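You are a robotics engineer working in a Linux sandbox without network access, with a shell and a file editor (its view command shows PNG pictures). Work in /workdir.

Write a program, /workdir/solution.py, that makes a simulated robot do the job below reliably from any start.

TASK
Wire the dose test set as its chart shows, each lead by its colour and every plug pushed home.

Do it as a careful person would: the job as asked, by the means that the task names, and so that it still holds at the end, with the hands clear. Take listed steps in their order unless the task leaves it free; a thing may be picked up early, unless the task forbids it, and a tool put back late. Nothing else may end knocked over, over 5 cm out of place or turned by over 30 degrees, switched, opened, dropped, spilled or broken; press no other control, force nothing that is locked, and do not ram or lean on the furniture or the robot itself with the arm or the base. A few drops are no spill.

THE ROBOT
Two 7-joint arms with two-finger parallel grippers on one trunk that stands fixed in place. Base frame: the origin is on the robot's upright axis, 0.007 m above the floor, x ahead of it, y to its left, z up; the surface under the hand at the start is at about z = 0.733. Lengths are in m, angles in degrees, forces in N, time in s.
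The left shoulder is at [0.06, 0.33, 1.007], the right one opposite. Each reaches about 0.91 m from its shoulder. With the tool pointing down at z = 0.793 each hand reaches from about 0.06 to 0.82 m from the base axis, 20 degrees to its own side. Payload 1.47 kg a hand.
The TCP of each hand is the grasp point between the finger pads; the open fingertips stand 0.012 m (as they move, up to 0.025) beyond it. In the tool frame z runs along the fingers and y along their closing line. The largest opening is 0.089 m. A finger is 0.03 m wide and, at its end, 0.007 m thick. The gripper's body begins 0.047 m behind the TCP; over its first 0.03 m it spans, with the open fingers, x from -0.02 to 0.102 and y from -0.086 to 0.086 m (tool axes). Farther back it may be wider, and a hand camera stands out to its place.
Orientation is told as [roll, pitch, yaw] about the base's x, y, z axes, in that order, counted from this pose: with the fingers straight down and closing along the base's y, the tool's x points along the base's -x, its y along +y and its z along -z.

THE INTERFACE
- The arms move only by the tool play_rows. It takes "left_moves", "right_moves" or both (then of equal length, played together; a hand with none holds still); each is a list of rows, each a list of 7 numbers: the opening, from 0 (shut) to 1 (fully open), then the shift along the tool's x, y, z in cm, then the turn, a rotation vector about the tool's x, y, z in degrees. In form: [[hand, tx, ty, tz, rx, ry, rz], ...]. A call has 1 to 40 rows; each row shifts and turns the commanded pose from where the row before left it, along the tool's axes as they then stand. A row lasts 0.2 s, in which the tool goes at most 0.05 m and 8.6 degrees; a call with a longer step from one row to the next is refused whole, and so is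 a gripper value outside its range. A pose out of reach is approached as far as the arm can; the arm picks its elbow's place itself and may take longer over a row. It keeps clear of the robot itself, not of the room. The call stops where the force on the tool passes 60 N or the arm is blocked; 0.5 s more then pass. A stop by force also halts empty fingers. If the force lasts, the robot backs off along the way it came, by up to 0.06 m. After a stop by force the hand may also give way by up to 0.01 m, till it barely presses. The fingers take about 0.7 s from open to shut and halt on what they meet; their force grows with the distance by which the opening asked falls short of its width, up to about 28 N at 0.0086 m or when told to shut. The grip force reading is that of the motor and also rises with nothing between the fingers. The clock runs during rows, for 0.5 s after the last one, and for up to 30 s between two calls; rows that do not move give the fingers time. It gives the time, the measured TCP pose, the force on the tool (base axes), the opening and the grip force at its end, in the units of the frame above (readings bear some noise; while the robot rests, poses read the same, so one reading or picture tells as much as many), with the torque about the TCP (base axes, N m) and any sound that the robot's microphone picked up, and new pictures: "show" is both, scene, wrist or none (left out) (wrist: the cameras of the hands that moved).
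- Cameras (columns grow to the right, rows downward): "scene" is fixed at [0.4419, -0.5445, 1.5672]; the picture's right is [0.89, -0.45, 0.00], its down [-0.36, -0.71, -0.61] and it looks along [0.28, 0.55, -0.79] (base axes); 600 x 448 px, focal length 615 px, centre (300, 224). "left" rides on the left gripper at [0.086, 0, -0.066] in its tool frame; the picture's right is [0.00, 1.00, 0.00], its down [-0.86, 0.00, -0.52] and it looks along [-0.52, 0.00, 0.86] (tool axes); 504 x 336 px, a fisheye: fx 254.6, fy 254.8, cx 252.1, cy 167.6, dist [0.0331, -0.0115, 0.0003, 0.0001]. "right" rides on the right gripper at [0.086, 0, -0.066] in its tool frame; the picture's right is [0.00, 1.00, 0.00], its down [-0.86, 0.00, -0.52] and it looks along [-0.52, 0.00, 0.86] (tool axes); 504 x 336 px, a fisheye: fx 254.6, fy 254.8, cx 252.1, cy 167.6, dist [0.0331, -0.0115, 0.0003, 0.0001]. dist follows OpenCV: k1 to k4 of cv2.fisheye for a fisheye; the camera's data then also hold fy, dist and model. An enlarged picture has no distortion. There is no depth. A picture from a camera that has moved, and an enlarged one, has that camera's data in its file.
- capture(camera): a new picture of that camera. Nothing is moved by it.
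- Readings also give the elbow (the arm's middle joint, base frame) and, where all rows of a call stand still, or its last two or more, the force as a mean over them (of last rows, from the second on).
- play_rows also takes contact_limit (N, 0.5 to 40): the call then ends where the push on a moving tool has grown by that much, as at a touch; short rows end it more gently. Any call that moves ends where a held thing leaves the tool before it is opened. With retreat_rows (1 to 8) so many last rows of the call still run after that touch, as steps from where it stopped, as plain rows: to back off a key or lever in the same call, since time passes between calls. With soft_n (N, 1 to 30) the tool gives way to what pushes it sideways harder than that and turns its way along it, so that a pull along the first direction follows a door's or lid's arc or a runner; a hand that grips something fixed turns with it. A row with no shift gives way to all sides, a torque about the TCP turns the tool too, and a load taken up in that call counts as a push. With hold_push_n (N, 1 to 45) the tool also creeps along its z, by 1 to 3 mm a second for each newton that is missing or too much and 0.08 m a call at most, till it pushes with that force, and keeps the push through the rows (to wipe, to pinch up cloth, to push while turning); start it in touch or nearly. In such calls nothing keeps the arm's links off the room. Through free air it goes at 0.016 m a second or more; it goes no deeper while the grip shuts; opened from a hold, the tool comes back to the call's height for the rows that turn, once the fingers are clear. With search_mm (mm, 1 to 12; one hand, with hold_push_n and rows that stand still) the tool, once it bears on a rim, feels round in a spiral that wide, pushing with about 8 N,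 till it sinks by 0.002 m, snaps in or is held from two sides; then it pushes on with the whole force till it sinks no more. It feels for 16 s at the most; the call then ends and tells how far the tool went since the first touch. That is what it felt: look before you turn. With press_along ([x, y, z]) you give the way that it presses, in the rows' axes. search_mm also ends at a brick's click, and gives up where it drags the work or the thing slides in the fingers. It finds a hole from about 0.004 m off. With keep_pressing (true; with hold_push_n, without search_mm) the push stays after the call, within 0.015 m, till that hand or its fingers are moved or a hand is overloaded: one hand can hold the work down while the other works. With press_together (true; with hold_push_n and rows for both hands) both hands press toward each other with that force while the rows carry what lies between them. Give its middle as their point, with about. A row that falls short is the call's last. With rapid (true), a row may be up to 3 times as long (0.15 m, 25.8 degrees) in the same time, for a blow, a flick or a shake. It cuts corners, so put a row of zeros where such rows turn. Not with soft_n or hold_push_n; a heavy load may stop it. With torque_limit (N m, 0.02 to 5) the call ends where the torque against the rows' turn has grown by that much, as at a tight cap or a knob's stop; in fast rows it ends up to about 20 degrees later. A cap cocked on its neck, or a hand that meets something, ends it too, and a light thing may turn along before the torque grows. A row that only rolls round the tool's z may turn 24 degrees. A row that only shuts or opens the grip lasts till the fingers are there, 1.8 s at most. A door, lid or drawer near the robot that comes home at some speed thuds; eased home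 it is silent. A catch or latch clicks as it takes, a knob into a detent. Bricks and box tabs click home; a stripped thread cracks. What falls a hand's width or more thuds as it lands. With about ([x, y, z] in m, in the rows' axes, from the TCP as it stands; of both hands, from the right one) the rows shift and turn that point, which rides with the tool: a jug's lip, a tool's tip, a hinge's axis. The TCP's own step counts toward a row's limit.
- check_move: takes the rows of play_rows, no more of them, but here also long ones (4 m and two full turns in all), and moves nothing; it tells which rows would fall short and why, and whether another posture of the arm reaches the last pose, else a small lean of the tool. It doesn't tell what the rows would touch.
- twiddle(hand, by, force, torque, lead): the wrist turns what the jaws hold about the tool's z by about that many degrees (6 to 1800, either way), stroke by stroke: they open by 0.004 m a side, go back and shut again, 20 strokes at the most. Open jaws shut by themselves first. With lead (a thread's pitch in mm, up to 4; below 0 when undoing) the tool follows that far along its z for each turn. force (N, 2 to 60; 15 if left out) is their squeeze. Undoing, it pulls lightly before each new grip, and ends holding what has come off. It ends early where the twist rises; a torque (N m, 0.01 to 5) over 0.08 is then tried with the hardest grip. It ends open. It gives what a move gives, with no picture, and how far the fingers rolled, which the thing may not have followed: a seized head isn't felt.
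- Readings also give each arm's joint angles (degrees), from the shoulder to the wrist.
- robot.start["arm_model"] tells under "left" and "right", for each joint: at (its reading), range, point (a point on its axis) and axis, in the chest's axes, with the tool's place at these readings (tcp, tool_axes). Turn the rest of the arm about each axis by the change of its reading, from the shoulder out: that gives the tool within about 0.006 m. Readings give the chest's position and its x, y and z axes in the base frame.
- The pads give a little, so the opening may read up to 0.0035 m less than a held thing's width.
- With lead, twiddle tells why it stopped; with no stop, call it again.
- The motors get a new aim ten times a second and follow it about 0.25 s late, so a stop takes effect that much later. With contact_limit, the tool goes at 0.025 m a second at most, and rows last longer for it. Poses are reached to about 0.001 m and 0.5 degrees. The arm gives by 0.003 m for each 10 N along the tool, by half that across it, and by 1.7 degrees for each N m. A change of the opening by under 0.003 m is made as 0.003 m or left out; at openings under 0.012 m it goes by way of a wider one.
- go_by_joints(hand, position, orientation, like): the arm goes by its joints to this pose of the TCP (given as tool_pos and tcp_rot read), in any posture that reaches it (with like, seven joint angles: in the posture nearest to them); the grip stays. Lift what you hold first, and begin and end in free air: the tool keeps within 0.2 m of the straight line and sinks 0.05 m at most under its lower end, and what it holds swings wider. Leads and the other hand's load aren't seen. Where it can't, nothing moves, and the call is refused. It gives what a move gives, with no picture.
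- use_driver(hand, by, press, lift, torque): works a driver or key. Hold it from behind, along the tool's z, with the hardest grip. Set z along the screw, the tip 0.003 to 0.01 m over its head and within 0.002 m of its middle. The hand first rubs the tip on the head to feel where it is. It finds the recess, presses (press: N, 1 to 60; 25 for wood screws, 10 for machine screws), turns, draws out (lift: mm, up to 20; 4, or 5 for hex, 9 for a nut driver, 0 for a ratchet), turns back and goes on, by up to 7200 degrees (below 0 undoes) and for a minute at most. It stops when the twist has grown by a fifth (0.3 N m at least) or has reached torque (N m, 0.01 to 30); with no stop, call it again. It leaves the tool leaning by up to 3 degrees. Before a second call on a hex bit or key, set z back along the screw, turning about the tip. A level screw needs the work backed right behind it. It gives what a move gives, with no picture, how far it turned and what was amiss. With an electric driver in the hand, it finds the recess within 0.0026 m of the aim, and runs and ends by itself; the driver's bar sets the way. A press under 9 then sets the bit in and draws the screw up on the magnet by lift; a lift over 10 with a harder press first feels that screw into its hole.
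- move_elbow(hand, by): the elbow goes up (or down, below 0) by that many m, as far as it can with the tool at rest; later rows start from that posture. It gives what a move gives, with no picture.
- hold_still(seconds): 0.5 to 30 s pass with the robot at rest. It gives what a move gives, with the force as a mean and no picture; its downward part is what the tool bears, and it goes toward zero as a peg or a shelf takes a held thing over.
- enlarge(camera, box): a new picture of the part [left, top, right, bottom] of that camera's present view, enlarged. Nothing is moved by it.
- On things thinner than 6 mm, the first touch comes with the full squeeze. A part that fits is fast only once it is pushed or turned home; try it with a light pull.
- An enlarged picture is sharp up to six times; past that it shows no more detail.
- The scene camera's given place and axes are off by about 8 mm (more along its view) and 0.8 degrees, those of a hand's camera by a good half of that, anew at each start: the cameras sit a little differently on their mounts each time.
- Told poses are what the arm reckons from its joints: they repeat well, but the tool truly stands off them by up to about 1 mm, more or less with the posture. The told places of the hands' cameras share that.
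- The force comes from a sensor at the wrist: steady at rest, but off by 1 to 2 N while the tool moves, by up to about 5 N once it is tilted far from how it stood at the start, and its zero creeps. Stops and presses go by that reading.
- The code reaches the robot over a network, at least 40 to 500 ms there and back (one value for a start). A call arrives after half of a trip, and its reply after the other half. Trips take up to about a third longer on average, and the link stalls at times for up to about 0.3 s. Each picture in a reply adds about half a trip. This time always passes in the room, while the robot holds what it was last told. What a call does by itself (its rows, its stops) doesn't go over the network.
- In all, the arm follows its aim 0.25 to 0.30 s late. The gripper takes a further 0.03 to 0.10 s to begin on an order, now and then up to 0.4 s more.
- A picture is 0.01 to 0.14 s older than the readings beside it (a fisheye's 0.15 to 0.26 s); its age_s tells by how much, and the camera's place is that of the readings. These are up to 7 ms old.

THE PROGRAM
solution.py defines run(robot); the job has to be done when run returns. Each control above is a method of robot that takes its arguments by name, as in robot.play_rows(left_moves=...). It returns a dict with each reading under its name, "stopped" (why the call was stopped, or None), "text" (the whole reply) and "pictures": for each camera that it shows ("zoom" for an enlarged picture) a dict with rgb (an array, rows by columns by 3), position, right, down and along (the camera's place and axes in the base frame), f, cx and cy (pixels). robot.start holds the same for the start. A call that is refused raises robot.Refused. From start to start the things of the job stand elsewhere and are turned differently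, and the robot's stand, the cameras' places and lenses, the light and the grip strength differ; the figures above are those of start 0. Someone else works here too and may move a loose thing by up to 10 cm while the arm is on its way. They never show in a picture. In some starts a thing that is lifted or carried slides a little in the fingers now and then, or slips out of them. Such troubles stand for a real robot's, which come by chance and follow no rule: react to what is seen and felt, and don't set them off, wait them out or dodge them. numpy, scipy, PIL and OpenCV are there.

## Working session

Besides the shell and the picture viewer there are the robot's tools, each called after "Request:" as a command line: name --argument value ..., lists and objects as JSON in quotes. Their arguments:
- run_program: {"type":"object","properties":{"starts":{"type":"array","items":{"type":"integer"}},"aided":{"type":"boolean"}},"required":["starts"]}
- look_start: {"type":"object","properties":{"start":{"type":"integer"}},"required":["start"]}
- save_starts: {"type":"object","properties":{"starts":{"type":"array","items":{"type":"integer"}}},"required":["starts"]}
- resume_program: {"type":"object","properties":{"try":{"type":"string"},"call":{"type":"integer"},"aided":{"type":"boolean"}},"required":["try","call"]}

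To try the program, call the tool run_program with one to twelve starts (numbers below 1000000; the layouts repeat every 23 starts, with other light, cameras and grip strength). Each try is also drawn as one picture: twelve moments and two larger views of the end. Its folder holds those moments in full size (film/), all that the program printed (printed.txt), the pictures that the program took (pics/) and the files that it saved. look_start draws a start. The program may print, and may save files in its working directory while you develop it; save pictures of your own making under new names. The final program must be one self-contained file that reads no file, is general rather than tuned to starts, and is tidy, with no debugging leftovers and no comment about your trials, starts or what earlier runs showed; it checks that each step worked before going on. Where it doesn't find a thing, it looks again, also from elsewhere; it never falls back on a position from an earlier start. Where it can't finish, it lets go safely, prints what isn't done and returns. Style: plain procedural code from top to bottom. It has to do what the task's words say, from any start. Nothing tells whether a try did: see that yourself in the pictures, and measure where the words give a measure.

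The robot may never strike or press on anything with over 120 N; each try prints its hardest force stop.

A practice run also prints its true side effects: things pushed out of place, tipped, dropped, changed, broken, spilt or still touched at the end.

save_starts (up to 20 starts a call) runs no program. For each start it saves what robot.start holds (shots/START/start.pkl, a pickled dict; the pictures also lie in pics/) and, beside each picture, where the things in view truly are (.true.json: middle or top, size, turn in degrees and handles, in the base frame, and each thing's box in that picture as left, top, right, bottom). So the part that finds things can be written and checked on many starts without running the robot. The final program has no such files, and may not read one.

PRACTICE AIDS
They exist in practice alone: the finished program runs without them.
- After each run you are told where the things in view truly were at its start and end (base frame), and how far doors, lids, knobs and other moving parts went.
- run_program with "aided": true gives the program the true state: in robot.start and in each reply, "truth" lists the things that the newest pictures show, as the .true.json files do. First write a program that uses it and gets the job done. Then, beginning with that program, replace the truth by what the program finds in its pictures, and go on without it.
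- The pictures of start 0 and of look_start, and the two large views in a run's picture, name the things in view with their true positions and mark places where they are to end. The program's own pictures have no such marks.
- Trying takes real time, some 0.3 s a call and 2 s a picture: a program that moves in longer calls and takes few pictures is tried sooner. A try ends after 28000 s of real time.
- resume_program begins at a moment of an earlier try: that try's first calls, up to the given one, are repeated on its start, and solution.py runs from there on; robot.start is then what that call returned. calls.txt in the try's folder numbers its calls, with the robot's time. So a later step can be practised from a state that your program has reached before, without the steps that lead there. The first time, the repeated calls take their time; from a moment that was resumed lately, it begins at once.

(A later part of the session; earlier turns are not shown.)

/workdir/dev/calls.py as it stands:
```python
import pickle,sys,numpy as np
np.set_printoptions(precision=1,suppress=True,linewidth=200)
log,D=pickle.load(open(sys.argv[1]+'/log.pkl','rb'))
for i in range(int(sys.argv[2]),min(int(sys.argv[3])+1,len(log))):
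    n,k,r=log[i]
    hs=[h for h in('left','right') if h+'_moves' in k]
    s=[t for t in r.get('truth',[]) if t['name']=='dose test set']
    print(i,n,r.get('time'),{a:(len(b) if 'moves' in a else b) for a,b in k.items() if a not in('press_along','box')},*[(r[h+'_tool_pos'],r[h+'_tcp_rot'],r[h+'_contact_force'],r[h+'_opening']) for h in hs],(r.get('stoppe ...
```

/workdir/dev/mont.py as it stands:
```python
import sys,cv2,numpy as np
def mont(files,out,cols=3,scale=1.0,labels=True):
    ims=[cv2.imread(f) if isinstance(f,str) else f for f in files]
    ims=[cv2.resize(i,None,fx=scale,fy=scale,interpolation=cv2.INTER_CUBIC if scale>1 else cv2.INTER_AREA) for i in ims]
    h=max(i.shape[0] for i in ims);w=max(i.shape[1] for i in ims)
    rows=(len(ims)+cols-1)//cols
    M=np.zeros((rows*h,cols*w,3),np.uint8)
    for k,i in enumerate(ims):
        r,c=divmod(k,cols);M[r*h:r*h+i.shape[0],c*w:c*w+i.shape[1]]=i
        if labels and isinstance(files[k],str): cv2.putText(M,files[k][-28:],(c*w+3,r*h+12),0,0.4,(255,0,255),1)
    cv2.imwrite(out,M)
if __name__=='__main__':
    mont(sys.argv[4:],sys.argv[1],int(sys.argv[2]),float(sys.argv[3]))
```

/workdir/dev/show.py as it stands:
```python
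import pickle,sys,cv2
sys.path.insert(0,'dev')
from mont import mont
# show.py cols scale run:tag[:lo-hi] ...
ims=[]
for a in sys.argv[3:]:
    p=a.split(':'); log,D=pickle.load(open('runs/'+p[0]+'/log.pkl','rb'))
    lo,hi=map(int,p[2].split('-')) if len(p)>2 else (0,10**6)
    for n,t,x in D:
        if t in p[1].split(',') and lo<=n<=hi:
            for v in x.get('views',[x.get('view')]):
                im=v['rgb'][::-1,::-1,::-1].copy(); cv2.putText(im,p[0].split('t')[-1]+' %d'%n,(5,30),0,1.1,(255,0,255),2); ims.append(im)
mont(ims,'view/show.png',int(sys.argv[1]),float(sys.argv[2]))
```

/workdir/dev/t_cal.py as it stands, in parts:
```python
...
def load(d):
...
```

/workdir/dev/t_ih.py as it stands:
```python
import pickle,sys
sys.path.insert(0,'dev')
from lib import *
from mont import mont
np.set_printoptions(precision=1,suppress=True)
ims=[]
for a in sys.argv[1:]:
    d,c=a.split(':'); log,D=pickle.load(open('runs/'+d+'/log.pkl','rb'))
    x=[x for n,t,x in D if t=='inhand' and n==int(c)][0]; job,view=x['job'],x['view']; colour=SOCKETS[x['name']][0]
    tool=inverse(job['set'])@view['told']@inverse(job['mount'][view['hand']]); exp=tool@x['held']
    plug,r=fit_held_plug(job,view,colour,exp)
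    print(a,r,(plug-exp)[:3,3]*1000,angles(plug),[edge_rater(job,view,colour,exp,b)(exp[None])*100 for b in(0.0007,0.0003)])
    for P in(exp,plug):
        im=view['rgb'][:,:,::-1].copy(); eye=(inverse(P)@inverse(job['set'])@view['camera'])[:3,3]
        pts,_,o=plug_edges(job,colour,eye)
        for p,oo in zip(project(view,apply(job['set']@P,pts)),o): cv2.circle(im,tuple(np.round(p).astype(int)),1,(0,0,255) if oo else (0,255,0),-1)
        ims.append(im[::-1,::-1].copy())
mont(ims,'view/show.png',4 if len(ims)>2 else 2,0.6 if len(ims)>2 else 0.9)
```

Request:
run_program --starts '[117,119,134,121,130,137,133,132,118,115]' --aided true

```text
start 117: the program ran to its end; ended at 1031 s after 536 calls; force stops 0; side effects: none; picture: runs/024_start117/film.png
truly, at the start (base frame, m): blue test lead middle [0.582, -0.054, 0.757]; blue plug middle [0.595, 0.156, 0.76], turned 5.0 degrees; blue plug middle [0.537, -0.246, 0.76], turned 136.0 degrees; red test lead middle [0.547, -0.018, 0.756]; red plug middle [0.536, 0.14, 0.76], turned 34.0 degrees; red plug middle [0.497, -0.188, 0.76], turned -177.0 degrees; white test lead middle [0.468, -0.028, 0.756]; white plug middle [0.482, 0.148, 0.759], turned -6.0 degrees; white plug middle [0.45, -0.201, 0.759], turned -168.0 degrees; yellow test lead middle [0.435, -0.037, 0.756]; yellow plug middle [0.427, 0.148, 0.76], turned 13.0 degrees; yellow plug middle [0.408, -0.227, 0.76], turned 172.0 degrees; dose test set middle [0.548, -0.046, 0.792], turned -94.0 degrees
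truly, at the end (base frame, m): blue test lead middle [0.548, 0.028, 0.779]; blue plug middle [0.626, 0.176, 0.793], turned -94.0 degrees; blue plug middle [0.611, -0.068, 0.793], turned -94.0 degrees; red test lead middle [0.544, -0.122, 0.772]; red plug middle [0.606, 0.004, 0.792], turned -95.0 degrees; red plug middle [0.588, -0.275, 0.792], turned -96.0 degrees; white test lead middle [0.506, -0.03, 0.772]; white plug middle [0.611, 0.084, 0.793], turned -93.0 degrees; white plug middle [0.599, -0.102, 0.792], turned -93.0 degrees; yellow test lead middle [0.498, -0.131, 0.775]; yellow plug middle [0.605, -0.032, 0.793], turned -94.0 degrees; yellow plug middle [0.596, -0.184, 0.793], turned -93.0 degrees; dose test set middle [0.547, -0.046, 0.792], turned -94.0 degrees
All eight plugs are home.

start 119: the program ran to its end; ended at 967 s after 502 calls; force stops 0; side effects: none; picture: runs/024_start119/film.png
truly, at the start (base frame, m): blue test lead middle [0.614, -0.141, 0.751]; blue plug middle [0.655, 0.06, 0.753], turned 33.0 degrees; blue plug middle [0.614, -0.344, 0.753], turned 179.0 degrees; red test lead middle [0.577, -0.127, 0.749]; red plug middle [0.577, 0.064, 0.753], turned 15.0 degrees; red plug middle [0.567, -0.319, 0.753], turned -166.0 degrees; white test lead middle [0.528, -0.147, 0.749]; white plug middle [0.53, 0.06, 0.752], turned 0.0 degrees; white plug middle [0.509, -0.342, 0.752], turned -178.0 degrees; yellow test lead middle [0.488, -0.167, 0.75]; yellow plug middle [0.507, 0.022, 0.753], turned 1.0 degrees; yellow plug middle [0.484, -0.348, 0.753], turned -143.0 degrees; dose test set middle [0.61, -0.156, 0.786], turned -90.0 degrees
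truly, at the end (base frame, m): blue test lead middle [0.598, -0.067, 0.763]; blue plug middle [0.679, 0.084, 0.787], turned -90.0 degrees; blue plug middle [0.679, -0.176, 0.787], turned -90.0 degrees; red test lead middle [0.598, -0.231, 0.768]; red plug middle [0.669, -0.101, 0.787], turned -88.0 degrees; red plug middle [0.668, -0.397, 0.787], turned -92.0 degrees; white test lead middle [0.567, -0.122, 0.763]; white plug middle [0.669, -0.014, 0.787], turned -90.0 degrees; white plug middle [0.668, -0.213, 0.787], turned -89.0 degrees; yellow test lead middle [0.562, -0.23, 0.766]; yellow plug middle [0.671, -0.138, 0.787], turned -90.0 degrees; yellow plug middle [0.67, -0.299, 0.787], turned -90.0 degrees; dose test set middle [0.61, -0.157, 0.786], turned -90.0 degrees
All eight plugs are home.

start 134: the program ran to its end; ended at 981 s after 501 calls; force stops 1, the hardest at 71 N; side effects: none; picture: runs/024_start134/film.png
truly, at the start (base frame, m): blue test lead middle [0.61, -0.04, 0.747]; blue plug middle [0.645, 0.17, 0.752], turned 4.0 degrees; blue plug middle [0.601, -0.238, 0.752], turned -151.0 degrees; red test lead middle [0.546, -0.033, 0.747]; red plug middle [0.577, 0.185, 0.752], turned -6.0 degrees; red plug middle [0.533, -0.251, 0.752], turned 174.0 degrees; white test lead middle [0.499, -0.054, 0.747]; white plug middle [0.529, 0.144, 0.751], turned 12.0 degrees; white plug middle [0.509, -0.248, 0.751], turned -157.0 degrees; yellow test lead middle [0.46, -0.019, 0.749]; yellow plug middle [0.469, 0.18, 0.752], turned -43.0 degrees; yellow plug middle [0.417, -0.23, 0.752], turned 169.0 degrees; dose test set middle [0.59, -0.037, 0.786], turned -96.0 degrees
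truly, at the end (base frame, m): blue test lead middle [0.571, 0.061, 0.764]; blue plug middle [0.683, 0.199, 0.786], turned -96.0 degrees; blue plug middle [0.656, -0.063, 0.786], turned -96.0 degrees; red test lead middle [0.558, -0.12, 0.763]; red plug middle [0.653, 0.013, 0.786], turned -95.0 degrees; red plug middle [0.623, -0.286, 0.786], turned -97.0 degrees; white test lead middle [0.546, 0.001, 0.763]; white plug middle [0.662, 0.101, 0.786], turned -96.0 degrees; white plug middle [0.642, -0.099, 0.786], turned -96.0 degrees; yellow test lead middle [0.557, -0.089, 0.769]; yellow plug middle [0.652, -0.024, 0.787], turned -96.0 degrees; yellow plug middle [0.635, -0.187, 0.787], turned 84.0 degrees; dose test set middle [0.589, -0.037, 0.786], turned -96.0 degrees
All eight plugs are home.

start 121: the program ran to its end; ended at 972 s after 497 calls; force stops 0; side effects: none; picture: runs/024_start121/film.png
truly, at the start (base frame, m): blue test lead middle [0.626, 0.14, 0.744]; blue plug middle [0.606, 0.357, 0.749], turned 9.0 degrees; blue plug middle [0.684, -0.063, 0.749], turned -157.0 degrees; red test lead middle [0.586, 0.149, 0.744]; red plug middle [0.554, 0.348, 0.749], turned -21.0 degrees; red plug middle [0.58, -0.056, 0.749], turned 151.0 degrees; white test lead middle [0.526, 0.128, 0.744]; white plug middle [0.515, 0.338, 0.748], turned 4.0 degrees; white plug middle [0.532, -0.082, 0.748], turned 180.0 degrees; yellow test lead middle [0.51, 0.117, 0.744]; yellow plug middle [0.457, 0.305, 0.749], turned 50.0 degrees; yellow plug middle [0.503, -0.098, 0.749], turned -177.0 degrees; dose test set middle [0.612, 0.13, 0.782], turned -86.0 degrees
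truly, at the end (base frame, m): blue test lead middle [0.589, 0.214, 0.766]; blue plug middle [0.662, 0.375, 0.783], turned -86.0 degrees; blue plug middle [0.682, 0.117, 0.783], turned -86.0 degrees; red test lead middle [0.604, 0.053, 0.759]; red plug middle [0.666, 0.19, 0.782], turned -84.0 degrees; red plug middle [0.689, -0.105, 0.783], turned -87.0 degrees; white test lead middle [0.566, 0.155, 0.759]; white plug middle [0.659, 0.276, 0.782], turned -85.0 degrees; white plug middle [0.674, 0.079, 0.782], turned -85.0 degrees; yellow test lead middle [0.577, 0.049, 0.769]; yellow plug middle [0.671, 0.153, 0.783], turned -86.0 degrees; yellow plug middle [0.684, -0.008, 0.783], turned -86.0 degrees; dose test set middle [0.612, 0.13, 0.782], turned -86.0 degrees
All eight plugs are home.

start 130: the program ran to its end; ended at 983 s after 484 calls; force stops 3, the hardest at 72 N; side effects: none; picture: runs/024_start130/film.png
truly, at the start (base frame, m): blue test lead middle [0.55, -0.09, 0.754]; blue plug middle [0.544, 0.109, 0.759], turned -39.0 degrees; blue plug middle [0.556, -0.307, 0.759], turned -162.0 degrees; red test lead middle [0.474, -0.121, 0.754]; red plug middle [0.457, 0.092, 0.759], turned 1.0 degrees; red plug middle [0.526, -0.325, 0.759], turned -162.0 degrees; white test lead middle [0.446, -0.11, 0.754]; white plug middle [0.437, 0.096, 0.758], turned 2.0 degrees; white plug middle [0.465, -0.307, 0.758], turned 171.0 degrees; yellow test lead middle [0.421, -0.112, 0.757]; yellow plug middle [0.385, 0.066, 0.759], turned 52.0 degrees; yellow plug middle [0.397, -0.309, 0.759], turned -144.0 degrees; dose test set middle [0.526, -0.118, 0.792], turned -88.0 degrees
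truly, at the end (base frame, m): blue test lead middle [0.494, -0.024, 0.77]; blue plug middle [0.586, 0.127, 0.793], turned -88.0 degrees; blue plug middle [0.596, -0.134, 0.793], turned -88.0 degrees; red test lead middle [0.505, -0.214, 0.771]; red plug middle [0.583, -0.06, 0.793], turned -87.0 degrees; red plug middle [0.593, -0.358, 0.793], turned -89.0 degrees; white test lead middle [0.481, -0.09, 0.771]; white plug middle [0.579, 0.027, 0.793], turned -88.0 degrees; white plug middle [0.586, -0.172, 0.793], turned -88.0 degrees; yellow test lead middle [0.487, -0.2, 0.776]; yellow plug middle [0.586, -0.097, 0.793], turned -88.0 degrees; yellow plug middle [0.592, -0.259, 0.793], turned -88.0 degrees; dose test set middle [0.526, -0.118, 0.792], turned -88.0 degrees
All eight plugs are home.

start 137: the program ran to its end; ended at 1213 s after 574 calls; force stops 0; side effects: none; picture: runs/024_start137/film.png
truly, at the start (base frame, m): blue test lead middle [0.543, -0.15, 0.748]; blue plug middle [0.581, 0.069, 0.75], turned -12.0 degrees; blue plug middle [0.569, -0.358, 0.75], turned -148.0 degrees; red test lead middle [0.52, -0.13, 0.746]; red plug middle [0.501, 0.074, 0.75], turned -7.0 degrees; red plug middle [0.501, -0.332, 0.75], turned -177.0 degrees; white test lead middle [0.437, -0.129, 0.746]; white plug middle [0.454, 0.084, 0.749], turned -15.0 degrees; white plug middle [0.477, -0.332, 0.749], turned -179.0 degrees; yellow test lead middle [0.38, -0.12, 0.744]; yellow plug middle [0.43, 0.085, 0.75], turned -3.0 degrees; yellow plug middle [0.376, -0.327, 0.75], turned -176.0 degrees; dose test set middle [0.544, -0.142, 0.784], turned -94.0 degrees
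truly, at the end (base frame, m): blue test lead middle [0.533, -0.055, 0.768]; blue plug middle [0.628, 0.096, 0.785], turned -94.0 degrees; blue plug middle [0.612, -0.165, 0.785], turned -93.0 degrees; red test lead middle [0.526, -0.216, 0.763]; red plug middle [0.606, -0.09, 0.784], turned -92.0 degrees; red plug middle [0.588, -0.387, 0.785], turned -95.0 degrees; white test lead middle [0.501, -0.107, 0.761]; white plug middle [0.611, -0.002, 0.784], turned -94.0 degrees; white plug middle [0.599, -0.201, 0.784], turned -95.0 degrees; yellow test lead middle [0.488, -0.211, 0.764]; yellow plug middle [0.606, -0.127, 0.785], turned -94.0 degrees; yellow plug middle [0.596, -0.289, 0.785], turned -93.0 degrees; dose test set middle [0.544, -0.142, 0.784], turned -94.0 degrees
All eight plugs are home.

start 133: the program ran to its end; ended at 1130 s after 534 calls; force stops 0; side effects: none; picture: runs/024_start133/film.png
truly, at the start (base frame, m): blue test lead middle [0.623, -0.005, 0.753]; blue plug middle [0.686, 0.18, 0.757], turned -18.0 degrees; blue plug middle [0.593, -0.178, 0.757], turned 119.0 degrees; red test lead middle [0.594, -0.003, 0.755]; red plug middle [0.641, 0.207, 0.757], turned 0.0 degrees; red plug middle [0.545, -0.213, 0.757], turned 171.0 degrees; white test lead middle [0.547, 0.039, 0.752]; white plug middle [0.615, 0.241, 0.756], turned -36.0 degrees; white plug middle [0.504, -0.175, 0.756], turned 173.0 degrees; yellow test lead middle [0.471, 0.053, 0.752]; yellow plug middle [0.532, 0.242, 0.757], turned -20.0 degrees; yellow plug middle [0.452, -0.144, 0.757], turned -155.0 degrees
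truly, at the end (base frame, m): blue test lead middle [0.609, 0.124, 0.77]; blue plug middle [0.724, 0.229, 0.792], turned -100.0 degrees; blue plug middle [0.68, -0.031, 0.792], turned -100.0 degrees; red test lead middle [0.576, -0.088, 0.768]; red plug middle [0.683, 0.045, 0.791], turned -98.0 degrees; red plug middle [0.633, -0.251, 0.791], turned -100.0 degrees; white test lead middle [0.577, 0.051, 0.769]; white plug middle [0.696, 0.132, 0.793], turned -100.0 degrees; white plug middle [0.663, -0.066, 0.791], turned -99.0 degrees; yellow test lead middle [0.557, -0.063, 0.769]; yellow plug middle [0.679, 0.008, 0.792], turned -100.0 degrees; yellow plug middle [0.652, -0.153, 0.792], turned -100.0 degrees; dose test set middle [0.615, 0.0, 0.791], turned -100.0 degrees
All eight plugs are home.

start 132: the program ran to its end; ended at 965 s after 501 calls; force stops 0; side effects: none; picture: runs/024_start132/film.png
truly, at the start (base frame, m): blue test lead middle [0.466, -0.096, 0.758]; blue plug middle [0.547, 0.093, 0.759], turned -38.0 degrees; blue plug middle [0.534, -0.241, 0.759], turned -119.0 degrees; red test lead middle [0.479, -0.065, 0.755]; red plug middle [0.486, 0.143, 0.759], turned 0.0 degrees; red plug middle [0.495, -0.265, 0.759], turned -175.0 degrees; white test lead middle [0.427, -0.082, 0.755]; white plug middle [0.444, 0.115, 0.758], turned -12.0 degrees; white plug middle [0.451, -0.266, 0.758], turned -175.0 degrees; yellow test lead middle [0.386, -0.062, 0.754]; yellow plug middle [0.411, 0.103, 0.759], turned 5.0 degrees; yellow plug middle [0.406, -0.221, 0.759], turned -158.0 degrees; dose test set middle [0.523, -0.06, 0.79], turned -89.0 degrees
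truly, at the end (base frame, m): blue test lead middle [0.502, 0.018, 0.771]; blue plug middle [0.583, 0.168, 0.791], turned -75.0 degrees; blue plug middle [0.587, -0.077, 0.791], turned -89.0 degrees; red test lead middle [0.508, -0.124, 0.769]; red plug middle [0.576, -0.007, 0.791], turned -88.0 degrees; red plug middle [0.581, -0.285, 0.791], turned -91.0 degrees; white test lead middle [0.479, -0.045, 0.771]; white plug middle [0.574, 0.075, 0.791], turned -89.0 degrees; white plug middle [0.578, -0.112, 0.79], turned -89.0 degrees; yellow test lead middle [0.476, -0.146, 0.773]; yellow plug middle [0.579, -0.042, 0.791], turned -89.0 degrees; yellow plug middle [0.582, -0.194, 0.791], turned -89.0 degrees; dose test set middle [0.522, -0.06, 0.79], turned -89.0 degrees
All eight plugs are home.

start 118: the program ran to its end; ended at 1122 s after 540 calls; force stops 0; side effects: none; picture: runs/024_start118/film.png
truly, at the start (base frame, m): blue test lead middle [0.625, -0.091, 0.758]; blue plug middle [0.637, 0.097, 0.762], turned 14.0 degrees; blue plug middle [0.67, -0.258, 0.762], turned -141.0 degrees; red test lead middle [0.578, -0.09, 0.758]; red plug middle [0.589, 0.094, 0.762], turned 26.0 degrees; red plug middle [0.589, -0.266, 0.762], turned -166.0 degrees; white test lead middle [0.54, -0.068, 0.759]; white plug middle [0.543, 0.087, 0.761], turned -68.0 degrees; white plug middle [0.511, -0.263, 0.761], turned 174.0 degrees; yellow test lead middle [0.502, -0.085, 0.758]; yellow plug middle [0.486, 0.12, 0.762], turned 2.0 degrees; yellow plug middle [0.488, -0.296, 0.762], turned 176.0 degrees; dose test set middle [0.608, -0.087, 0.794], turned -90.0 degrees
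truly, at the end (base frame, m): blue test lead middle [0.591, -0.013, 0.777]; blue plug middle [0.672, 0.143, 0.795], turned -89.0 degrees; blue plug middle [0.673, -0.105, 0.795], turned -89.0 degrees; red test lead middle [0.595, -0.153, 0.772]; red plug middle [0.663, -0.034, 0.795], turned -90.0 degrees; red plug middle [0.665, -0.316, 0.795], turned -92.0 degrees; white test lead middle [0.568, -0.076, 0.774]; white plug middle [0.663, 0.049, 0.795], turned -89.0 degrees; white plug middle [0.663, -0.142, 0.794], turned -87.0 degrees; yellow test lead middle [0.575, -0.153, 0.776]; yellow plug middle [0.666, -0.069, 0.795], turned -90.0 degrees; yellow plug middle [0.667, -0.223, 0.794], turned -90.0 degrees; dose test set middle [0.608, -0.087, 0.794], turned -90.0 degrees
All eight plugs are home.

start 115: the program ran to its end; ended at 960 s after 483 calls; force stops 0; side effects: none; picture: runs/024_start115/film.png
truly, at the start (base frame, m): blue test lead middle [0.613, 0.007, 0.744]; blue plug middle [0.589, 0.224, 0.748], turned -23.0 degrees; blue plug middle [0.644, -0.218, 0.748], turned -174.0 degrees; red test lead middle [0.574, 0.006, 0.744]; red plug middle [0.553, 0.224, 0.748], turned 6.0 degrees; red plug middle [0.596, -0.213, 0.748], turned -174.0 degrees; white test lead middle [0.523, 0.01, 0.744]; white plug middle [0.505, 0.221, 0.747], turned -6.0 degrees; white plug middle [0.561, -0.194, 0.747], turned -172.0 degrees; yellow test lead middle [0.484, -0.004, 0.745]; yellow plug middle [0.443, 0.198, 0.748], turned -8.0 degrees; yellow plug middle [0.518, -0.213, 0.748], turned -151.0 degrees
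truly, at the end (base frame, m): blue test lead middle [0.573, 0.101, 0.759]; blue plug middle [0.654, 0.259, 0.783], turned -84.0 degrees; blue plug middle [0.68, -0.003, 0.783], turned -84.0 degrees; red test lead middle [0.597, -0.076, 0.758]; red plug middle [0.662, 0.07, 0.783], turned -82.0 degrees; red plug middle [0.692, -0.228, 0.783], turned -85.0 degrees; white test lead middle [0.567, 0.041, 0.758]; white plug middle [0.653, 0.158, 0.783], turned -84.0 degrees; white plug middle [0.673, -0.042, 0.783], turned -84.0 degrees; yellow test lead middle [0.581, -0.053, 0.769]; yellow plug middle [0.668, 0.034, 0.783], turned -84.0 degrees; yellow plug middle [0.684, -0.129, 0.783], turned 96.0 degrees; dose test set middle [0.609, 0.009, 0.782], turned -84.0 degrees
All eight plugs are home.
```

```bash
cd /workdir && python3 dev/summ.py runs/024_start* | cut -c1-420
```

```text
== 024_start115  cal(23 16 8 0.10) felt[-0.7 -0.8] DOSE*18
[108] POWER 0.88 [-106.5 220.3] 88.5 1.10 left 8 -4 4 0 0.94 0.06 0.66 |dn 0.70 2.7 F |cl 14.1 2.9 |br [-210.2 -7.6] 20.0 1.54 F[10.1 -1.4 36.6] [-2.7 0.7] |ih 1.13 [0. 0.1 -0.1] -0.16 [4.5 0.2] |a:-13.(0.2,-0.1) |8:-1.1 |13:3.1* |1:3.2(-0.3,-0.8) => True True |TRACK 12 [6. 0. 0.] 0.3
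[159] PRINT 0.87 [-141. -197.7] -88.5 0.83 right 8 0 4 0 0.99 0 0.70 |dn 0.69 2.9 F |cl 17.9 3.0 |br [-210.2 5.5] -20.0 1.55 F[10.1 1.2 35.5] [-5.6 -1.5] |ih 1.05 [0.7 0.4 0.2] -0.30 [5.9 1.8] |a:-12.9(0.1,0.) |8:-2.9 |13:2.1* |14:2.3 |1:2.3(0.5,-0.4) => True True |TRACK 12 [6.2 1.7 -0.] 0.23 kV*13
[268] ion 0.85 [-69.9 235.8] 38.5 0.7 left 8 0 4 0 0.99 0 0.67 |dn 0.89 2.3 F |cl 14.7 2.7 |br [-210.2 180.] 20.0 1.44 F[8.5 -2.1 29.2] [-1.1 0.9] |ih 0.86 [-0.2 0.4 0.7] 0.53 [3.9 -0.9] |a:-33.4(0.2,-0.1) |8:-6.8 |13:-2.3 |18:3.9* |1:3.9(-0.3,0.4) => True True |TRACK 12 [5.4 -1.4 0.] 0.27 bat*13
[373] prn 0.84 [-152.8 226.7] 75.5 0.77 left 8 0 4 0 0.99 0 0.60 |dn 0.89 1.7 F |cl 17.9 3.2 |TRACK 7 [3.8 2.6 -0.1] 0.07 |br [-210.2 80.2] 20.0 1.35 F[10.1 -1.8 34.8] [-4.5 1.4] |ih 1.03 [0.6 0.5 -0.] 0.12 [7. 1.3] |a:-12.6(-0.1,0.1) |8:-0.9 |13:4.* |1:4.(0.3,-0.5) => True True |TRACK 12 [8.3 1.6 0.1] 0.39 sens*18 real 2020 cpu 81 gaps 0.4 1.2 0.4 0.4 0.4 0.6 0.4 0.6
== 024_start117  cal(23 16 8 0.30) felt[-1.1 -0.8]
[58] DOSE 0.87 [-61.2 -192.7] -131.5 inf None None |DRAW blue 1.53 left 2 -12 4 0 1 0.01 0.96 [-31.8 -0.3] |dn 0.49 0.9 F |SHIFT [-44.6 0.3] 6.3 |DRAWSTOP stopped in row 8 (left hand): the force on the tool changed => False False DOSE*18
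[126] POWER 0.86 [-92.3 183.6] 128.5 0.94 left 8 0 4 0 0.99 0 0.74 |dn 0.59 3.6 F |cl 12.9 3.1 |TRACK 6 [-2.4 -4. 0.] 0.24 |br [-205.9 -7.] 20.0 4.74 F[11.7 -2.8 35.3] [-0.4 0.1] |ih 1.18 [0.3 0.2 0.1] 0.61 [1.4 -0.2] |a:-11.8(0.4,-0.4) |8:-6.2 |13:-5.1 |18:-4.2 |23:0.2* |24:0.4 |1:0.4(-0.2,0.9) => True True PRINT*18
[232] kV 0.86 [-200.2 183.1] 110.0 0.84 left 8 0 4 0 0.99 0.00 0.57 |dn 0.79 4.3 F |cl 12.9 3.0 |TRACK 5 [-1.3 -4.7 0.] 0.22 |br [-202. -65.2] 20.0 1.75 F[12.5 -0.6 36.9] [0. -0.] |ih 1.32 [0.5 0.2 0.1] 0.13 [1.5 -0.6] |a:-16.8(0.2,0.1) |8:-4.6 |13:-4.1 |18:-1.9 |23:0.6* |24:0.7 |1:0.8(-0.3,0.6) => True True bat*23 sens*23
[400] ion 0.86 [-27.5 171.2] 70.0 inf None None |DRAW blue 1.46 left 2 16 4 0 0.99 0 0.66 [-31.8 0.7] |dn 0.52 3.5 F |SHIFT [-47.6 2.] 6.9 => False False
[424] ion 0.85 [-74.5 174.] 94.5 0.85 left 8 0 4 0 0.99 0 0.73 |dn 0.89 2.6 F |cl 13.2 3.0 |TRACK 6 [0.1 -4.9 0.] 0.23 |br [-198.2 166.4] 20.0 1.98 F[11.4 -1.7 33.6] [0.1 0.] |ih 0.99 [0.2 0.1 0.1] 1.09 [1.9 -0.7] |a:-31.6(-0.,0.3) |8:-12.1 |13:-9.1 |18:-7.9 |23:-0.2* |24:1.4 |1:1.4(-0.2,0.4) => True True
[481] prn 0.78 [-145. 190.] 87.0 0.80 left 8 0 4 0 0.99 0 0.62 |dn 0.69 2.8 F |cl 16.8 3.5 |TRACK 7 [-0.6 -5. 0.] 0.31 |br [-198.2 74.2] 20.0 1.74 F[10.9 -2.4 36.7] [-0.7 -0.5] |ih 0.98 [2. 0.3 -0.7] 0.41 [2.3 -0.2] |a:-11.6(0.,-0.6) |8:-2.3 |13:0.6 |18:3.4* |1:3.4(0.3,-0.1) => True True real 2256 cpu 86 gaps 0.4 0.8 0.2 0.4 0.6 1.6 -0.0 0.0
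== 024_start118  cal(24 16 8 0.12) felt[-0.7 -0.2]
[58] DOSE 0.86 [-14.8 -163.8] -51.5 inf None None |DRAW blue 1.33 right 8 8 2 0 0.95 0 0.73 [-32.5 -0.2] |dn 0.96 2.1 F |SHIFT [-61.6 26.7] 6.5 => False False DOSE*28 POWER*23 PRINT*28 kV*23 bat*23 sens*23
[399] ion 0.85 [-33.9 179.8] 63.0 inf None None |DRAW blue 0.85 left 8 -4 4 0 0.99 0 0.83 [-32.5 0.1] |dn 0.52 2.4 F |SHIFT [-42.4 4.3] 7.2 => False False ion*28 prn*23 real 2358 cpu 85 gaps 0.4 -0.2 1.0 0.6 0.2 0.6 0.6 0.0
== 024_start119  cal(23 16 8 0.15) felt[-0.7 -0.1] DOSE*23 POWER*18 PRINT*18
[213] ion 0.84 [-14.2 214.9] 108.5 inf None None |DRAW blue 3.08 left 2 20 2 0 0.93 0 0.78 [33.2 1.] |dn -0.06 -0.1 F |SHIFT [-66. -1.3] 6.4 => False False kV*18 bat*18 ion*23 prn*18 sens*18 real 2017 cpu 81 gaps 0.6 0.6 0.0 0.0 -0.2 0.4 -0.2 0.6
== 024_start121  cal(23 16 8 0.08) felt[-1. -0.7]
[58] DOSE 0.86 [-20.1 -188.1] -71.5 inf None None |DRAW blue 2.03 right 2 20 2 0 0.93 0 0.81 [-32.2 -1.] |dn 0.18 1.9 F |SHIFT [-59.8 -12.6] 7.6 => False False POWER*13 DOSE*18 PRINT*13 kV*13 ion*18 bat*13 prn*18 sens*13 real 2036 cpu 84 gaps 0.4 0.4 0.4 0.8 0.8 0.4 0.4 1.2
== 024_start130  cal(23 16 8 0.15) felt[-0.7 -0.6] DOSE*23 PRINT*13
[158] kV 0.86 [-206.6 189.3] 137.0 0.92 left 8 0 4 0 0.99 0 0.60 |dn 0.89 2.6 F |cl 13.6 4.1 |br [-200.1 -45.1] 20.0 1.63 F[10.8 -1.5 29.7] [-0.3 0.4] |ih 1.21 [-0.2 -0. -0.1] -0.04 [1.3 0.7] |a:-17.5(0.2,0.2) |8:1.9 |13:9.3* |1:6.8(-0.2,0.3) => True True |MENDED right [63.3, -44.0, -33.9] |TRACK 12 [5.1 0.6 -0.1] 0.20 sens*18
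[265] bat 0.87 [-78.1 -207.9] -74.5 0.76 right 8 0 4 0 0.99 0 0.59 |dn 0.99 2.7 F |cl 13.6 3.2 |br [-208.4 -180.5] -20.0 1.63 F[9.2 2.9 24.7] [-0.5 -0.6] |ih 1.15 [-0.3 0.1 -0.] -0.93 [2.9 0.8] |a:-12.4(0.4,0.2) |8:-3. |13:1.6* |14:1.9 |1:1.9(-0.4,-0.2) => True True |MENDED right [63.2, -44.2, -33.8]
[318] POWER 0.87 [-119.7 115.9] 78.5 1.12 left 2 0 4 4 0.89 0 0.72 |dn 0.13 1.8 F |cl 14.1 1.4 |br [-208.4 -7.5] 20.0 1.46 F[8.2 -1.1 28.8] [0.3 0.7] |ih 1.12 [-0.3 0.1 -0.] -0.49 [3. 0.1] |a:-12.6(0.5,0.1) |8:-0.6 |13:4.* |1:4.(-1.2,-0.1) => True True |TRACK 12 [4. -1.3 -0.] 0.25 ion*18 prn*13 real 2041 cpu 71 gaps 0.8 -0.2 0.2 0.6 0.4 0.4 0.6 0.2
== 024_start132  cal(24 16 8 0.15) felt[-1.2 -1.4] DOSE*18 POWER*13 PRINT*18 kV*13 bat*13 sens*13
[369] ion 0.85 [-44.4 94.5] 50.0 inf None None |DRAW blue 1.13 left 2 -8 4 0 1 0 0.70 [-0.2 0.1] |dn 0.28 2.4 F |SHIFT [-30.9 21.5] 12.8 => False False ion*18 prn*13 real 2134 cpu 73 gaps 0.0 0.4 0.0 0.6 0.6 1.0 0.2 0.0
== 024_start133  cal(23 16 8 0.18) felt[-1.3 -0.9]
[58] DOSE 0.86 [-60.5 -169.4] -143.0 inf None None |DRAW blue 1.31 left 8 -4 4 0 0.94 0 0.99 [0.5 -0.1] |dn 0.45 0.3 F |SHIFT [-20.6 36.3] 14.0 => False False |MENDED right [77.4, -51.9, -39.9] DOSE*23 POWER*18 PRINT*18 kV*18 bat*13 sens*18
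[399] ion 0.84 [-29.7 184.3] 55.5 inf None None |DRAW blue 0.84 left 8 -4 4 0 0.98 0.00 0.81 [-32.5 0.1] |dn 0.44 0.7 F |SHIFT [-51.4 2.9] 7.4 => False False ion*23
[479] prn 0.62 [-113.4 233.8] 81.5 0.83 left 8 0 4 0 0.99 2.72e-05 0.74 |dn 1.03 4.1 F |cl 17.9 3.9 |br [-214.2 80.2] 20.0 -0.39 F[8.7 -5.3 32.1] [-4.9 -1.9] |ih 1.00 [6.2 0.1 3.] 1.07 [4.9 1.7] |a:-13.1(-0.,0.3) |8:3.2 |13:5. |18:9.7 |1:10.4*(1.2,-1.6) => True True |TRACK 12 [9.2 3.4 -0.5] 1.12 real 2311 cpu 85 gaps 0.8 -0.0 0.8 1.2 0.4 1.2 0.2 1.0
== 024_start134  cal(23 16 8 0.13) felt[-0.5 -0.5] DOSE*18 POWER*13 PRINT*18 kV*13
[266] ion 0.87 [-42.4 204.5] 105.5 inf None None |DRAW blue 1.62 left 8 8 4 0 0.92 0 0.72 [33.5 0.3] |dn 0.49 2.0 F |SHIFT [-38.7 -8.9] 6.4 => False False ion*13 bat*13 prn*13 sens*13 real 1984 cpu 91 gaps 0.4 0.6 0.0 0.0 0.2 0.4 0.4 0.8
== 024_start137  cal(23 16 8 0.16) felt[-0.9 -1.5] DOSE*28 POWER*23 ion*28
[220] kV 0.87 [-199. 222.] 81.5 1.67 left 14 -7 4 0 0.62 0.24 0.57 |dn 6.61 1.7  => False False
[237] kV 0.87 [-199. 222.] 81.5 1.50 left 14 -7 4 0 0.62 0.07 0.57 |dn 6.91 1.1  => False False
[254] kV 0.86 [-199. 222.] 81.5 1.49 left 14 -7 4 0 0.62 0.05 0.57 |DRAW yellow 0.58 left 8 0 4 0 1 0.01 0.57 [-31.5 -0.] |dn 1.13 3.4 F |SHIFT [48.3 -36.2] 7.5 => False False kV*23 prn*18
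[387] PRINT 0.82 [-128. -193.] -87.0 inf None None |DRAW white 0.91 right 8 0 4 0 1 0.19 0.54 [-32.5 0.] |dn 0.33 3.7 F |SHIFT [-39.2 -1.] 7.5 => False False PRINT*23 bat*23 sens*23 real 2389 cpu 88 gaps 0.6 0.2 1.0 1.4 0.4 0.2 0.6 0.8
```

```bash
cd /workdir && cat > dev/stops.py <<'E'
import pickle, sys
for r in sys.argv[1:]:
    log, _ = pickle.load(open(r + "/log.pkl", "rb"))
    for i, (n, kw, rep) in enumerate(log):
        s = rep.get("stopped") or ""
        if "passed its limit" in s or "blocked" in s:
            h = "left" if "left hand" in s else "right"
            print(r, i, {k: (len(v) if k.endswith("moves") else v) for k, v in kw.items() if k != "press_along"}, s[11:80], rep[h + "_joint angles"])
E
python3 dev/stops.py runs/024_start130 runs/024_start134; for s in 130 134 115; do echo == $s; grep -E "\] (brace|held)" runs/024_start$s/debug.txt | sed -E 's/ +/ /g; s/\[[0-9]+\] held//' | tr '\n' ' ' | sed -E 's/(\[[0-9]+\] brace)/\n\1/g' | cut -c1-330 | head -5; done; n=$(grep "gap ion" runs/024_start132/debug.txt | tail -1); echo "$n"; n=$(echo "$n" | sed -E 's/\[([0-9]+).*/\1/'); python3 dev/show.py 3 0.8 024_start132:gap:$n-$n 024_start132:survey:485-501
```

```text
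runs/024_start130 192 {'left_moves': 6, 'hold_push_n': 13.0, 'soft_n': 2} row 6 (right hand): the force on the tool passed its limit at 72 N (t [-66.4, 12.2, 89.1, 165.0, 22.8, -3.8, -144.4]
runs/024_start130 193 {'left_moves': 6, 'hold_push_n': 1.0, 'soft_n': 2} row 2 (right hand): the force on the tool passed its limit at 62 N (t [-66.6, 11.9, 89.6, 164.7, 22.7, -3.5, -144.2]
runs/024_start130 346 {'left_moves': 2, 'contact_limit': 6} row 2 (right hand): the force on the tool passed its limit at 68 N (t [131.1, -10.1, -104.7, 164.4, 4.9, -5.9, -122.5]
runs/024_start134 241 {'left_moves': 2} row 1 (right hand): the force on the tool passed its limit at 71 N (t [24.4, 16.6, 14.5, 143.0, 47.8, -2.8, -144.0]
== 130

[35] brace [-200. 129.9] 0.0 -0.666 
[45] brace [-200. -129.9] 0.0 -0.466 
[74] brace [-208.4 43.1] -20.0 1.203  [ 2.1 -0.5 3.3] 1.0  [ 4.9 2.3 16.5] 1.0  [ 7.4 5.4 29.6] 1.0  [ 8.7 6.2 36.3] 1.0  [12.1 5.7 36.6] 1.0  [12.3 4. 37.4] 1.0  [13.1 2.8 35.2] [-0.4 -0.4] 
[124] brace [-212.5 5.4] -20.0 1.363  [1.3 0.1 5. ] 1.0  [ 4.8 1.5 16.2] 1.0  [ 7.9 5.7 30.9] 1.0  [ 9.7 6.2 35.8] 1.0  [11.5 5.2 37.5] 1.0  [12.8 3.9 36.7] 1.0  [13. 1.8 34.3] [-0.3 -0.7] 
== 134

[35] brace [-197.5 131. ] 0.0 -0.4 
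[45] brace [-172.6 -114.4] 0.0 -0.5 
[74] brace [-214.3 43.4] -20.0 1.199  [1.3 2. 4.7] 1.0  [ 3.2 2.5 19.3] 1.0  [ 5.5 4.2 33.1] 1.0  [ 8.7 3.1 38.4] 1.0  [10.8 3.1 37.4] 1.0  [12. 1.8 36.7] 1.0  [13. 1.1 34.1] [-0.5 0.4] 
[124] brace [-214.3 -7.6] 20.0 1.47  [-0.3 -1.6 5.8] 1.0  [ 2.1 -4.3 17.8] 1.0  [ 4.6 -5.5 29.6] 1.0  [ 7.9 -6.8 36.2] 1.0  [ 9.6 -4.9 37.9] 1.0  [10.1 -3.2 38.4] 1.0  [11.9 -2.4 37.4] 1.0  [12.7 -1.5 35.2] [-0.3 -0.3] 
== 115

[35] brace [-201.7 135.2] 0.0 -0.724 
[45] brace [-176.7 -131. ] 0.0 -0.723 
[74] brace [-214.3 43.4] -20.0 1.428  [ 0.8 -1.5 5.5] 1.0  [ 2.5 2.5 22.3] 1.096  [ 7.3 3. 32.4] 1.096  [ 9.5 3.8 37.1] 1.096  [10.8 3. 36.6] 1.096  [11.3 2.4 38.1] 1.096  [10.9 1.7 36.4] [-2.2 -0.8] 
[124] brace [-210.2 -7.6] 20.0 1.543  [0. 0.4 4.7] 1.0  [ 1.3 -2.2 17.8] 1.0  [ 3.7 -3.4 29.7] 1.0  [ 5.7 -4.3 36.1] 1.0  [ 8.8 -3.2 37.4] 1.0  [ 9. -2. 38.5] 1.0  [10.4 -2.4 38.2] 1.0  [10.7 -2.8 38.2] 1.0  [11.2 -1.7 37.7] 1.0  [10.1 -1.4 36.6] [-2.7 0.7] 
[500] gap ion chamber OUT True 0.2 [0. 2.] 1.095
```

View /workdir/view/show.png

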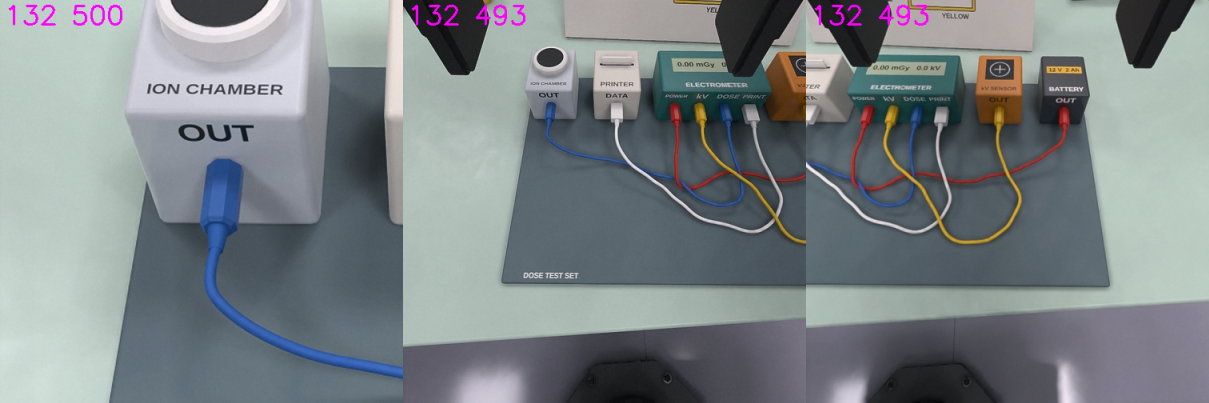

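```bash
cd /workdir && python3 - <<'E'
import pickle
for d,lo,hi in (('134',232,247),('130',176,195),('130',338,348)):
    log,D=pickle.load(open('runs/024_start%s/log.pkl'%d,'rb'))
    print(d)
    for i in range(lo,hi):
        n,k,r=log[i]
        if 'right_contact_force' in r: print(' ',i,r['time'],[x[0] for x in k if 'moves' in x],'%.0f'%k.get('hold_push_n',0),r['right_contact_force'],r['right_opening'],r['right_tool_pos'],[round(a) for a in r['right_joint angles'][:5]],(r['stopped'] or '')[11:30])
E
```

```text
134
  232 479.2 ['r'] 0 [5.3, -4.9, 27.7] 0.0 [0.4589, -0.0773, 0.7705] [30, 17, 8, 142, 46] 
  233 480.4 ['r'] 0 [8.0, -5.2, 34.0] 0.0 [0.4585, -0.0774, 0.7701] [28, 17, 11, 142, 47] 
  234 481.4 ['r'] 0 [10.0, -3.4, 36.1] 0.0 [0.4582, -0.0777, 0.7696] [26, 17, 13, 143, 48] 
  235 482.5 ['r'] 0 [12.2, -3.9, 36.3] 0.0 [0.4581, -0.0777, 0.7697] [25, 17, 14, 143, 48] 
  236 483.5 ['r'] 36 [14.6, -1.7, 27.5] 0.0 [0.4578, -0.0775, 0.7703] [26, 17, 13, 143, 48] 
  237 484.6 ['l'] 0 [14.0, -5.7, 42.1] 0.0 [0.4577, -0.0774, 0.7695] [26, 17, 14, 143, 48] 
  238 485.7 [] 0 [13.7, 0.0, 28.5] 0.0 [0.4572, -0.0776, 0.7702] [26, 17, 14, 143, 48] 
  240 488.3 ['l'] 0 [16.2, 2.1, 23.3] 0.0 [0.4571, -0.0776, 0.7704] [25, 17, 14, 143, 48] 
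  241 489.0 ['l'] 0 [-0.8, -1.1, 5.8] 0.0 [0.4572, -0.0771, 0.7725] [24, 17, 14, 143, 48] row 1 (right hand):
  242 490.0 ['l'] 0 [-1.0, -1.6, 6.8] 0.0 [0.4572, -0.0771, 0.7724] [25, 17, 14, 143, 48] 
  243 492.6 ['l'] 0 [0.1, 0.1, 2.3] 0.0 [0.4574, -0.0772, 0.7731] [26, 16, 13, 143, 47] row 9 (left hand): 
  244 494.5 ['l'] 8 [0.6, 0.0, 2.2] 0.0 [0.4572, -0.0773, 0.773] [26, 16, 13, 143, 47] 
  245 496.3 ['l'] 13 [0.8, 0.0, 2.0] 0.0 [0.4572, -0.0773, 0.7731] [26, 16, 13, 143, 47] 
  246 498.1 ['l'] 14 [0.9, -0.1, 2.0] 0.0 [0.4572, -0.0773, 0.773] [26, 16, 13, 143, 47] 
130
  176 384.4 ['r'] 0 [-0.5, 0.5, 5.4] 0.0 [0.3949, -0.1768, 0.776] [-39, 4, 69, 158, 64] 
  177 385.5 ['r'] 0 [-0.1, -2.7, 20.8] 0.0 [0.3951, -0.1768, 0.7753] [-40, 5, 71, 158, 65] 
  178 386.9 ['r'] 0 [-0.5, -3.6, 42.4] 0.0 [0.3948, -0.1769, 0.775] [-45, 7, 76, 158, 64] 
  179 388.0 ['r'] 0 [2.2, -4.9, 41.7] 0.0 [0.3947, -0.1769, 0.775] [-46, 8, 76, 158, 64] 
  180 389.2 ['r'] 0 [4.6, -4.1, 42.0] 0.0 [0.3946, -0.177, 0.7749] [-51, 10, 81, 159, 59] 
  181 390.3 ['r'] 0 [4.5, -4.4, 42.7] 0.0 [0.3946, -0.177, 0.7749] [-51, 10, 81, 160, 59] 
  182 391.5 ['r'] 0 [9.4, -2.3, 35.2] 0.0 [0.3946, -0.1772, 0.7753] [-52, 10, 82, 160, 59] 
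  183 392.6 ['r'] 0 [9.6, -1.7, 37.5] 0.0 [0.3945, -0.1772, 0.7752] [-52, 10, 82, 160, 59] 
  184 394.4 ['r'] 0 [6.6, -3.5, 41.4] 0.0 [0.3943, -0.1774, 0.7751] [-60, 13, 84, 164, 26] 
  185 395.5 ['r'] 36 [10.8, -1.1, 29.7] 0.0 [0.3938, -0.1771, 0.7751] [-61, 12, 85, 164, 26] 
  186 396.7 ['l'] 0 [9.4, -0.1, 30.5] 0.0 [0.3938, -0.1771, 0.7751] [-61, 13, 85, 164, 26] 
  187 397.9 [] 0 [5.6, -2.9, 42.2] 0.0 [0.3938, -0.1771, 0.7749] [-61, 13, 84, 164, 26] 
  189 400.7 ['l'] 0 [9.4, 0.0, 30.1] 0.0 [0.3928, -0.1774, 0.7751] [-62, 13, 85, 164, 25] 
  190 403.4 ['l'] 0 [7.8, -0.5, 26.3] 0.0 [0.3905, -0.1773, 0.7754] [-63, 12, 87, 165, 25] row 9 (left hand): 
  191 405.6 ['l'] 8 [-5.1, -6.2, 55.3] 0.0 [0.3893, -0.1771, 0.7751] [-63, 12, 86, 165, 24] 
  192 408.5 ['l'] 13 [0.9, 1.1, 5.4] 0.0035 [0.3862, -0.1786, 0.7746] [-66, 12, 89, 165, 23] row 6 (right hand):
  193 409.6 ['l'] 1 [0.1, 0.6, 2.3] 0.0 [0.3886, -0.1773, 0.7762] [-67, 12, 90, 165, 23] row 2 (right hand):
  194 410.7 ['r'] 0 [0.8, 0.4, 0.6] 0.0 [0.3885, -0.1773, 0.7762] [-67, 12, 90, 165, 23] 
130
  338 723.8 ['r'] 0 [-7.5, -8.9, 42.1] 0.0 [0.3833, -0.138, 0.775] [134, -10, -107, 163, 6] 
  339 724.9 ['r'] 0 [-3.4, -7.1, 37.7] 0.0 [0.3832, -0.1381, 0.7751] [134, -10, -107, 163, 6] 
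  340 726.0 ['r'] 0 [-2.6, -7.4, 40.0] 0.0 [0.3831, -0.1381, 0.775] [134, -10, -108, 164, 6] 
  341 727.2 ['r'] 0 [-1.7, -7.9, 43.1] 0.0 [0.383, -0.1381, 0.775] [134, -10, -108, 164, 6] 
  342 728.4 ['r'] 0 [2.5, -6.0, 38.6] 0.0 [0.3829, -0.1381, 0.775] [134, -10, -108, 164, 6] 
  343 729.6 ['r'] 0 [4.4, -3.1, 34.8] 0.0 [0.3829, -0.1382, 0.775] [134, -10, -108, 164, 6] 
  344 730.7 ['r'] 0 [5.5, -3.3, 36.9] 0.0 [0.3828, -0.1382, 0.775] [135, -10, -108, 164, 6] 
  345 731.8 ['r'] 36 [8.2, -0.8, 28.8] 0.0 [0.3827, -0.1384, 0.7754] [134, -10, -108, 164, 6] 
  346 734.5 ['l'] 0 [-2.5, -3.7, 14.3] 0.004 [0.3783, -0.1391, 0.7742] [131, -10, -105, 164, 5] row 2 (right hand):
  347 735.6 ['l'] 0 [-5.9, -3.2, 13.9] 0.0 [0.3802, -0.1373, 0.7759] [130, -10, -104, 164, 5] 
```

```bash
cd /workdir && n=$(grep inhand runs/024_start133/debug.txt | tail -1 | sed -E 's/\[([0-9]+).*/\1/'); python3 dev/t_ih.py 024_start133:$n; cp view/show.png view/a.png; python3 dev/show.py 1 0.9 024_start133:close:470-485; python3 - <<'E'
import cv2,numpy as np
a,b=cv2.imread('view/a.png'),cv2.imread('view/show.png'); h=min(len(a),len(b)); cv2.imwrite('view/show.png',cv2.resize(np.hstack([b[:h],a[:h]]),None,fx=0.8,fy=0.8))
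E
python3 dev/calls.py runs/024_start133 $((n-6)) $((n+8)) | sed -E 's/.*\((\[[^]]*\], \S+)\)$/\1/' | tr '\n' ' '
```

```text
024_start133:508 1.004906619106808 [6.2 0.1 3. ] [ 0.4  1.1 -0.1] [array([90.2]), array([64.3])]
[0.615, -0.002, 0.791], -99.0 [0.615, -0.002, 0.791], -99.0 [0.615, -0.002, 0.791], -99.0 [0.613, -0.001, 0.791], -99.0 [0.613, -0.001, 0.791], -99.0 [0.613, -0.001, 0.791], -99.0 [0.613, -0.001, 0.791], -99.0 [0.613, -0.001, 0.791], -99.0 [0.613, -0.001, 0.791], -99.0 [0.613, -0.001, 0.791], -99.0 [0.613, -0.001, 0.791], -99.0 [0.615, 0.0, 0.791], -100.0 [0.615, 0.0, 0.791], -100.0 [0.615, 0.0, 0.791], -100.0 [0.615, 0.0, 0.791], -100.0 
```

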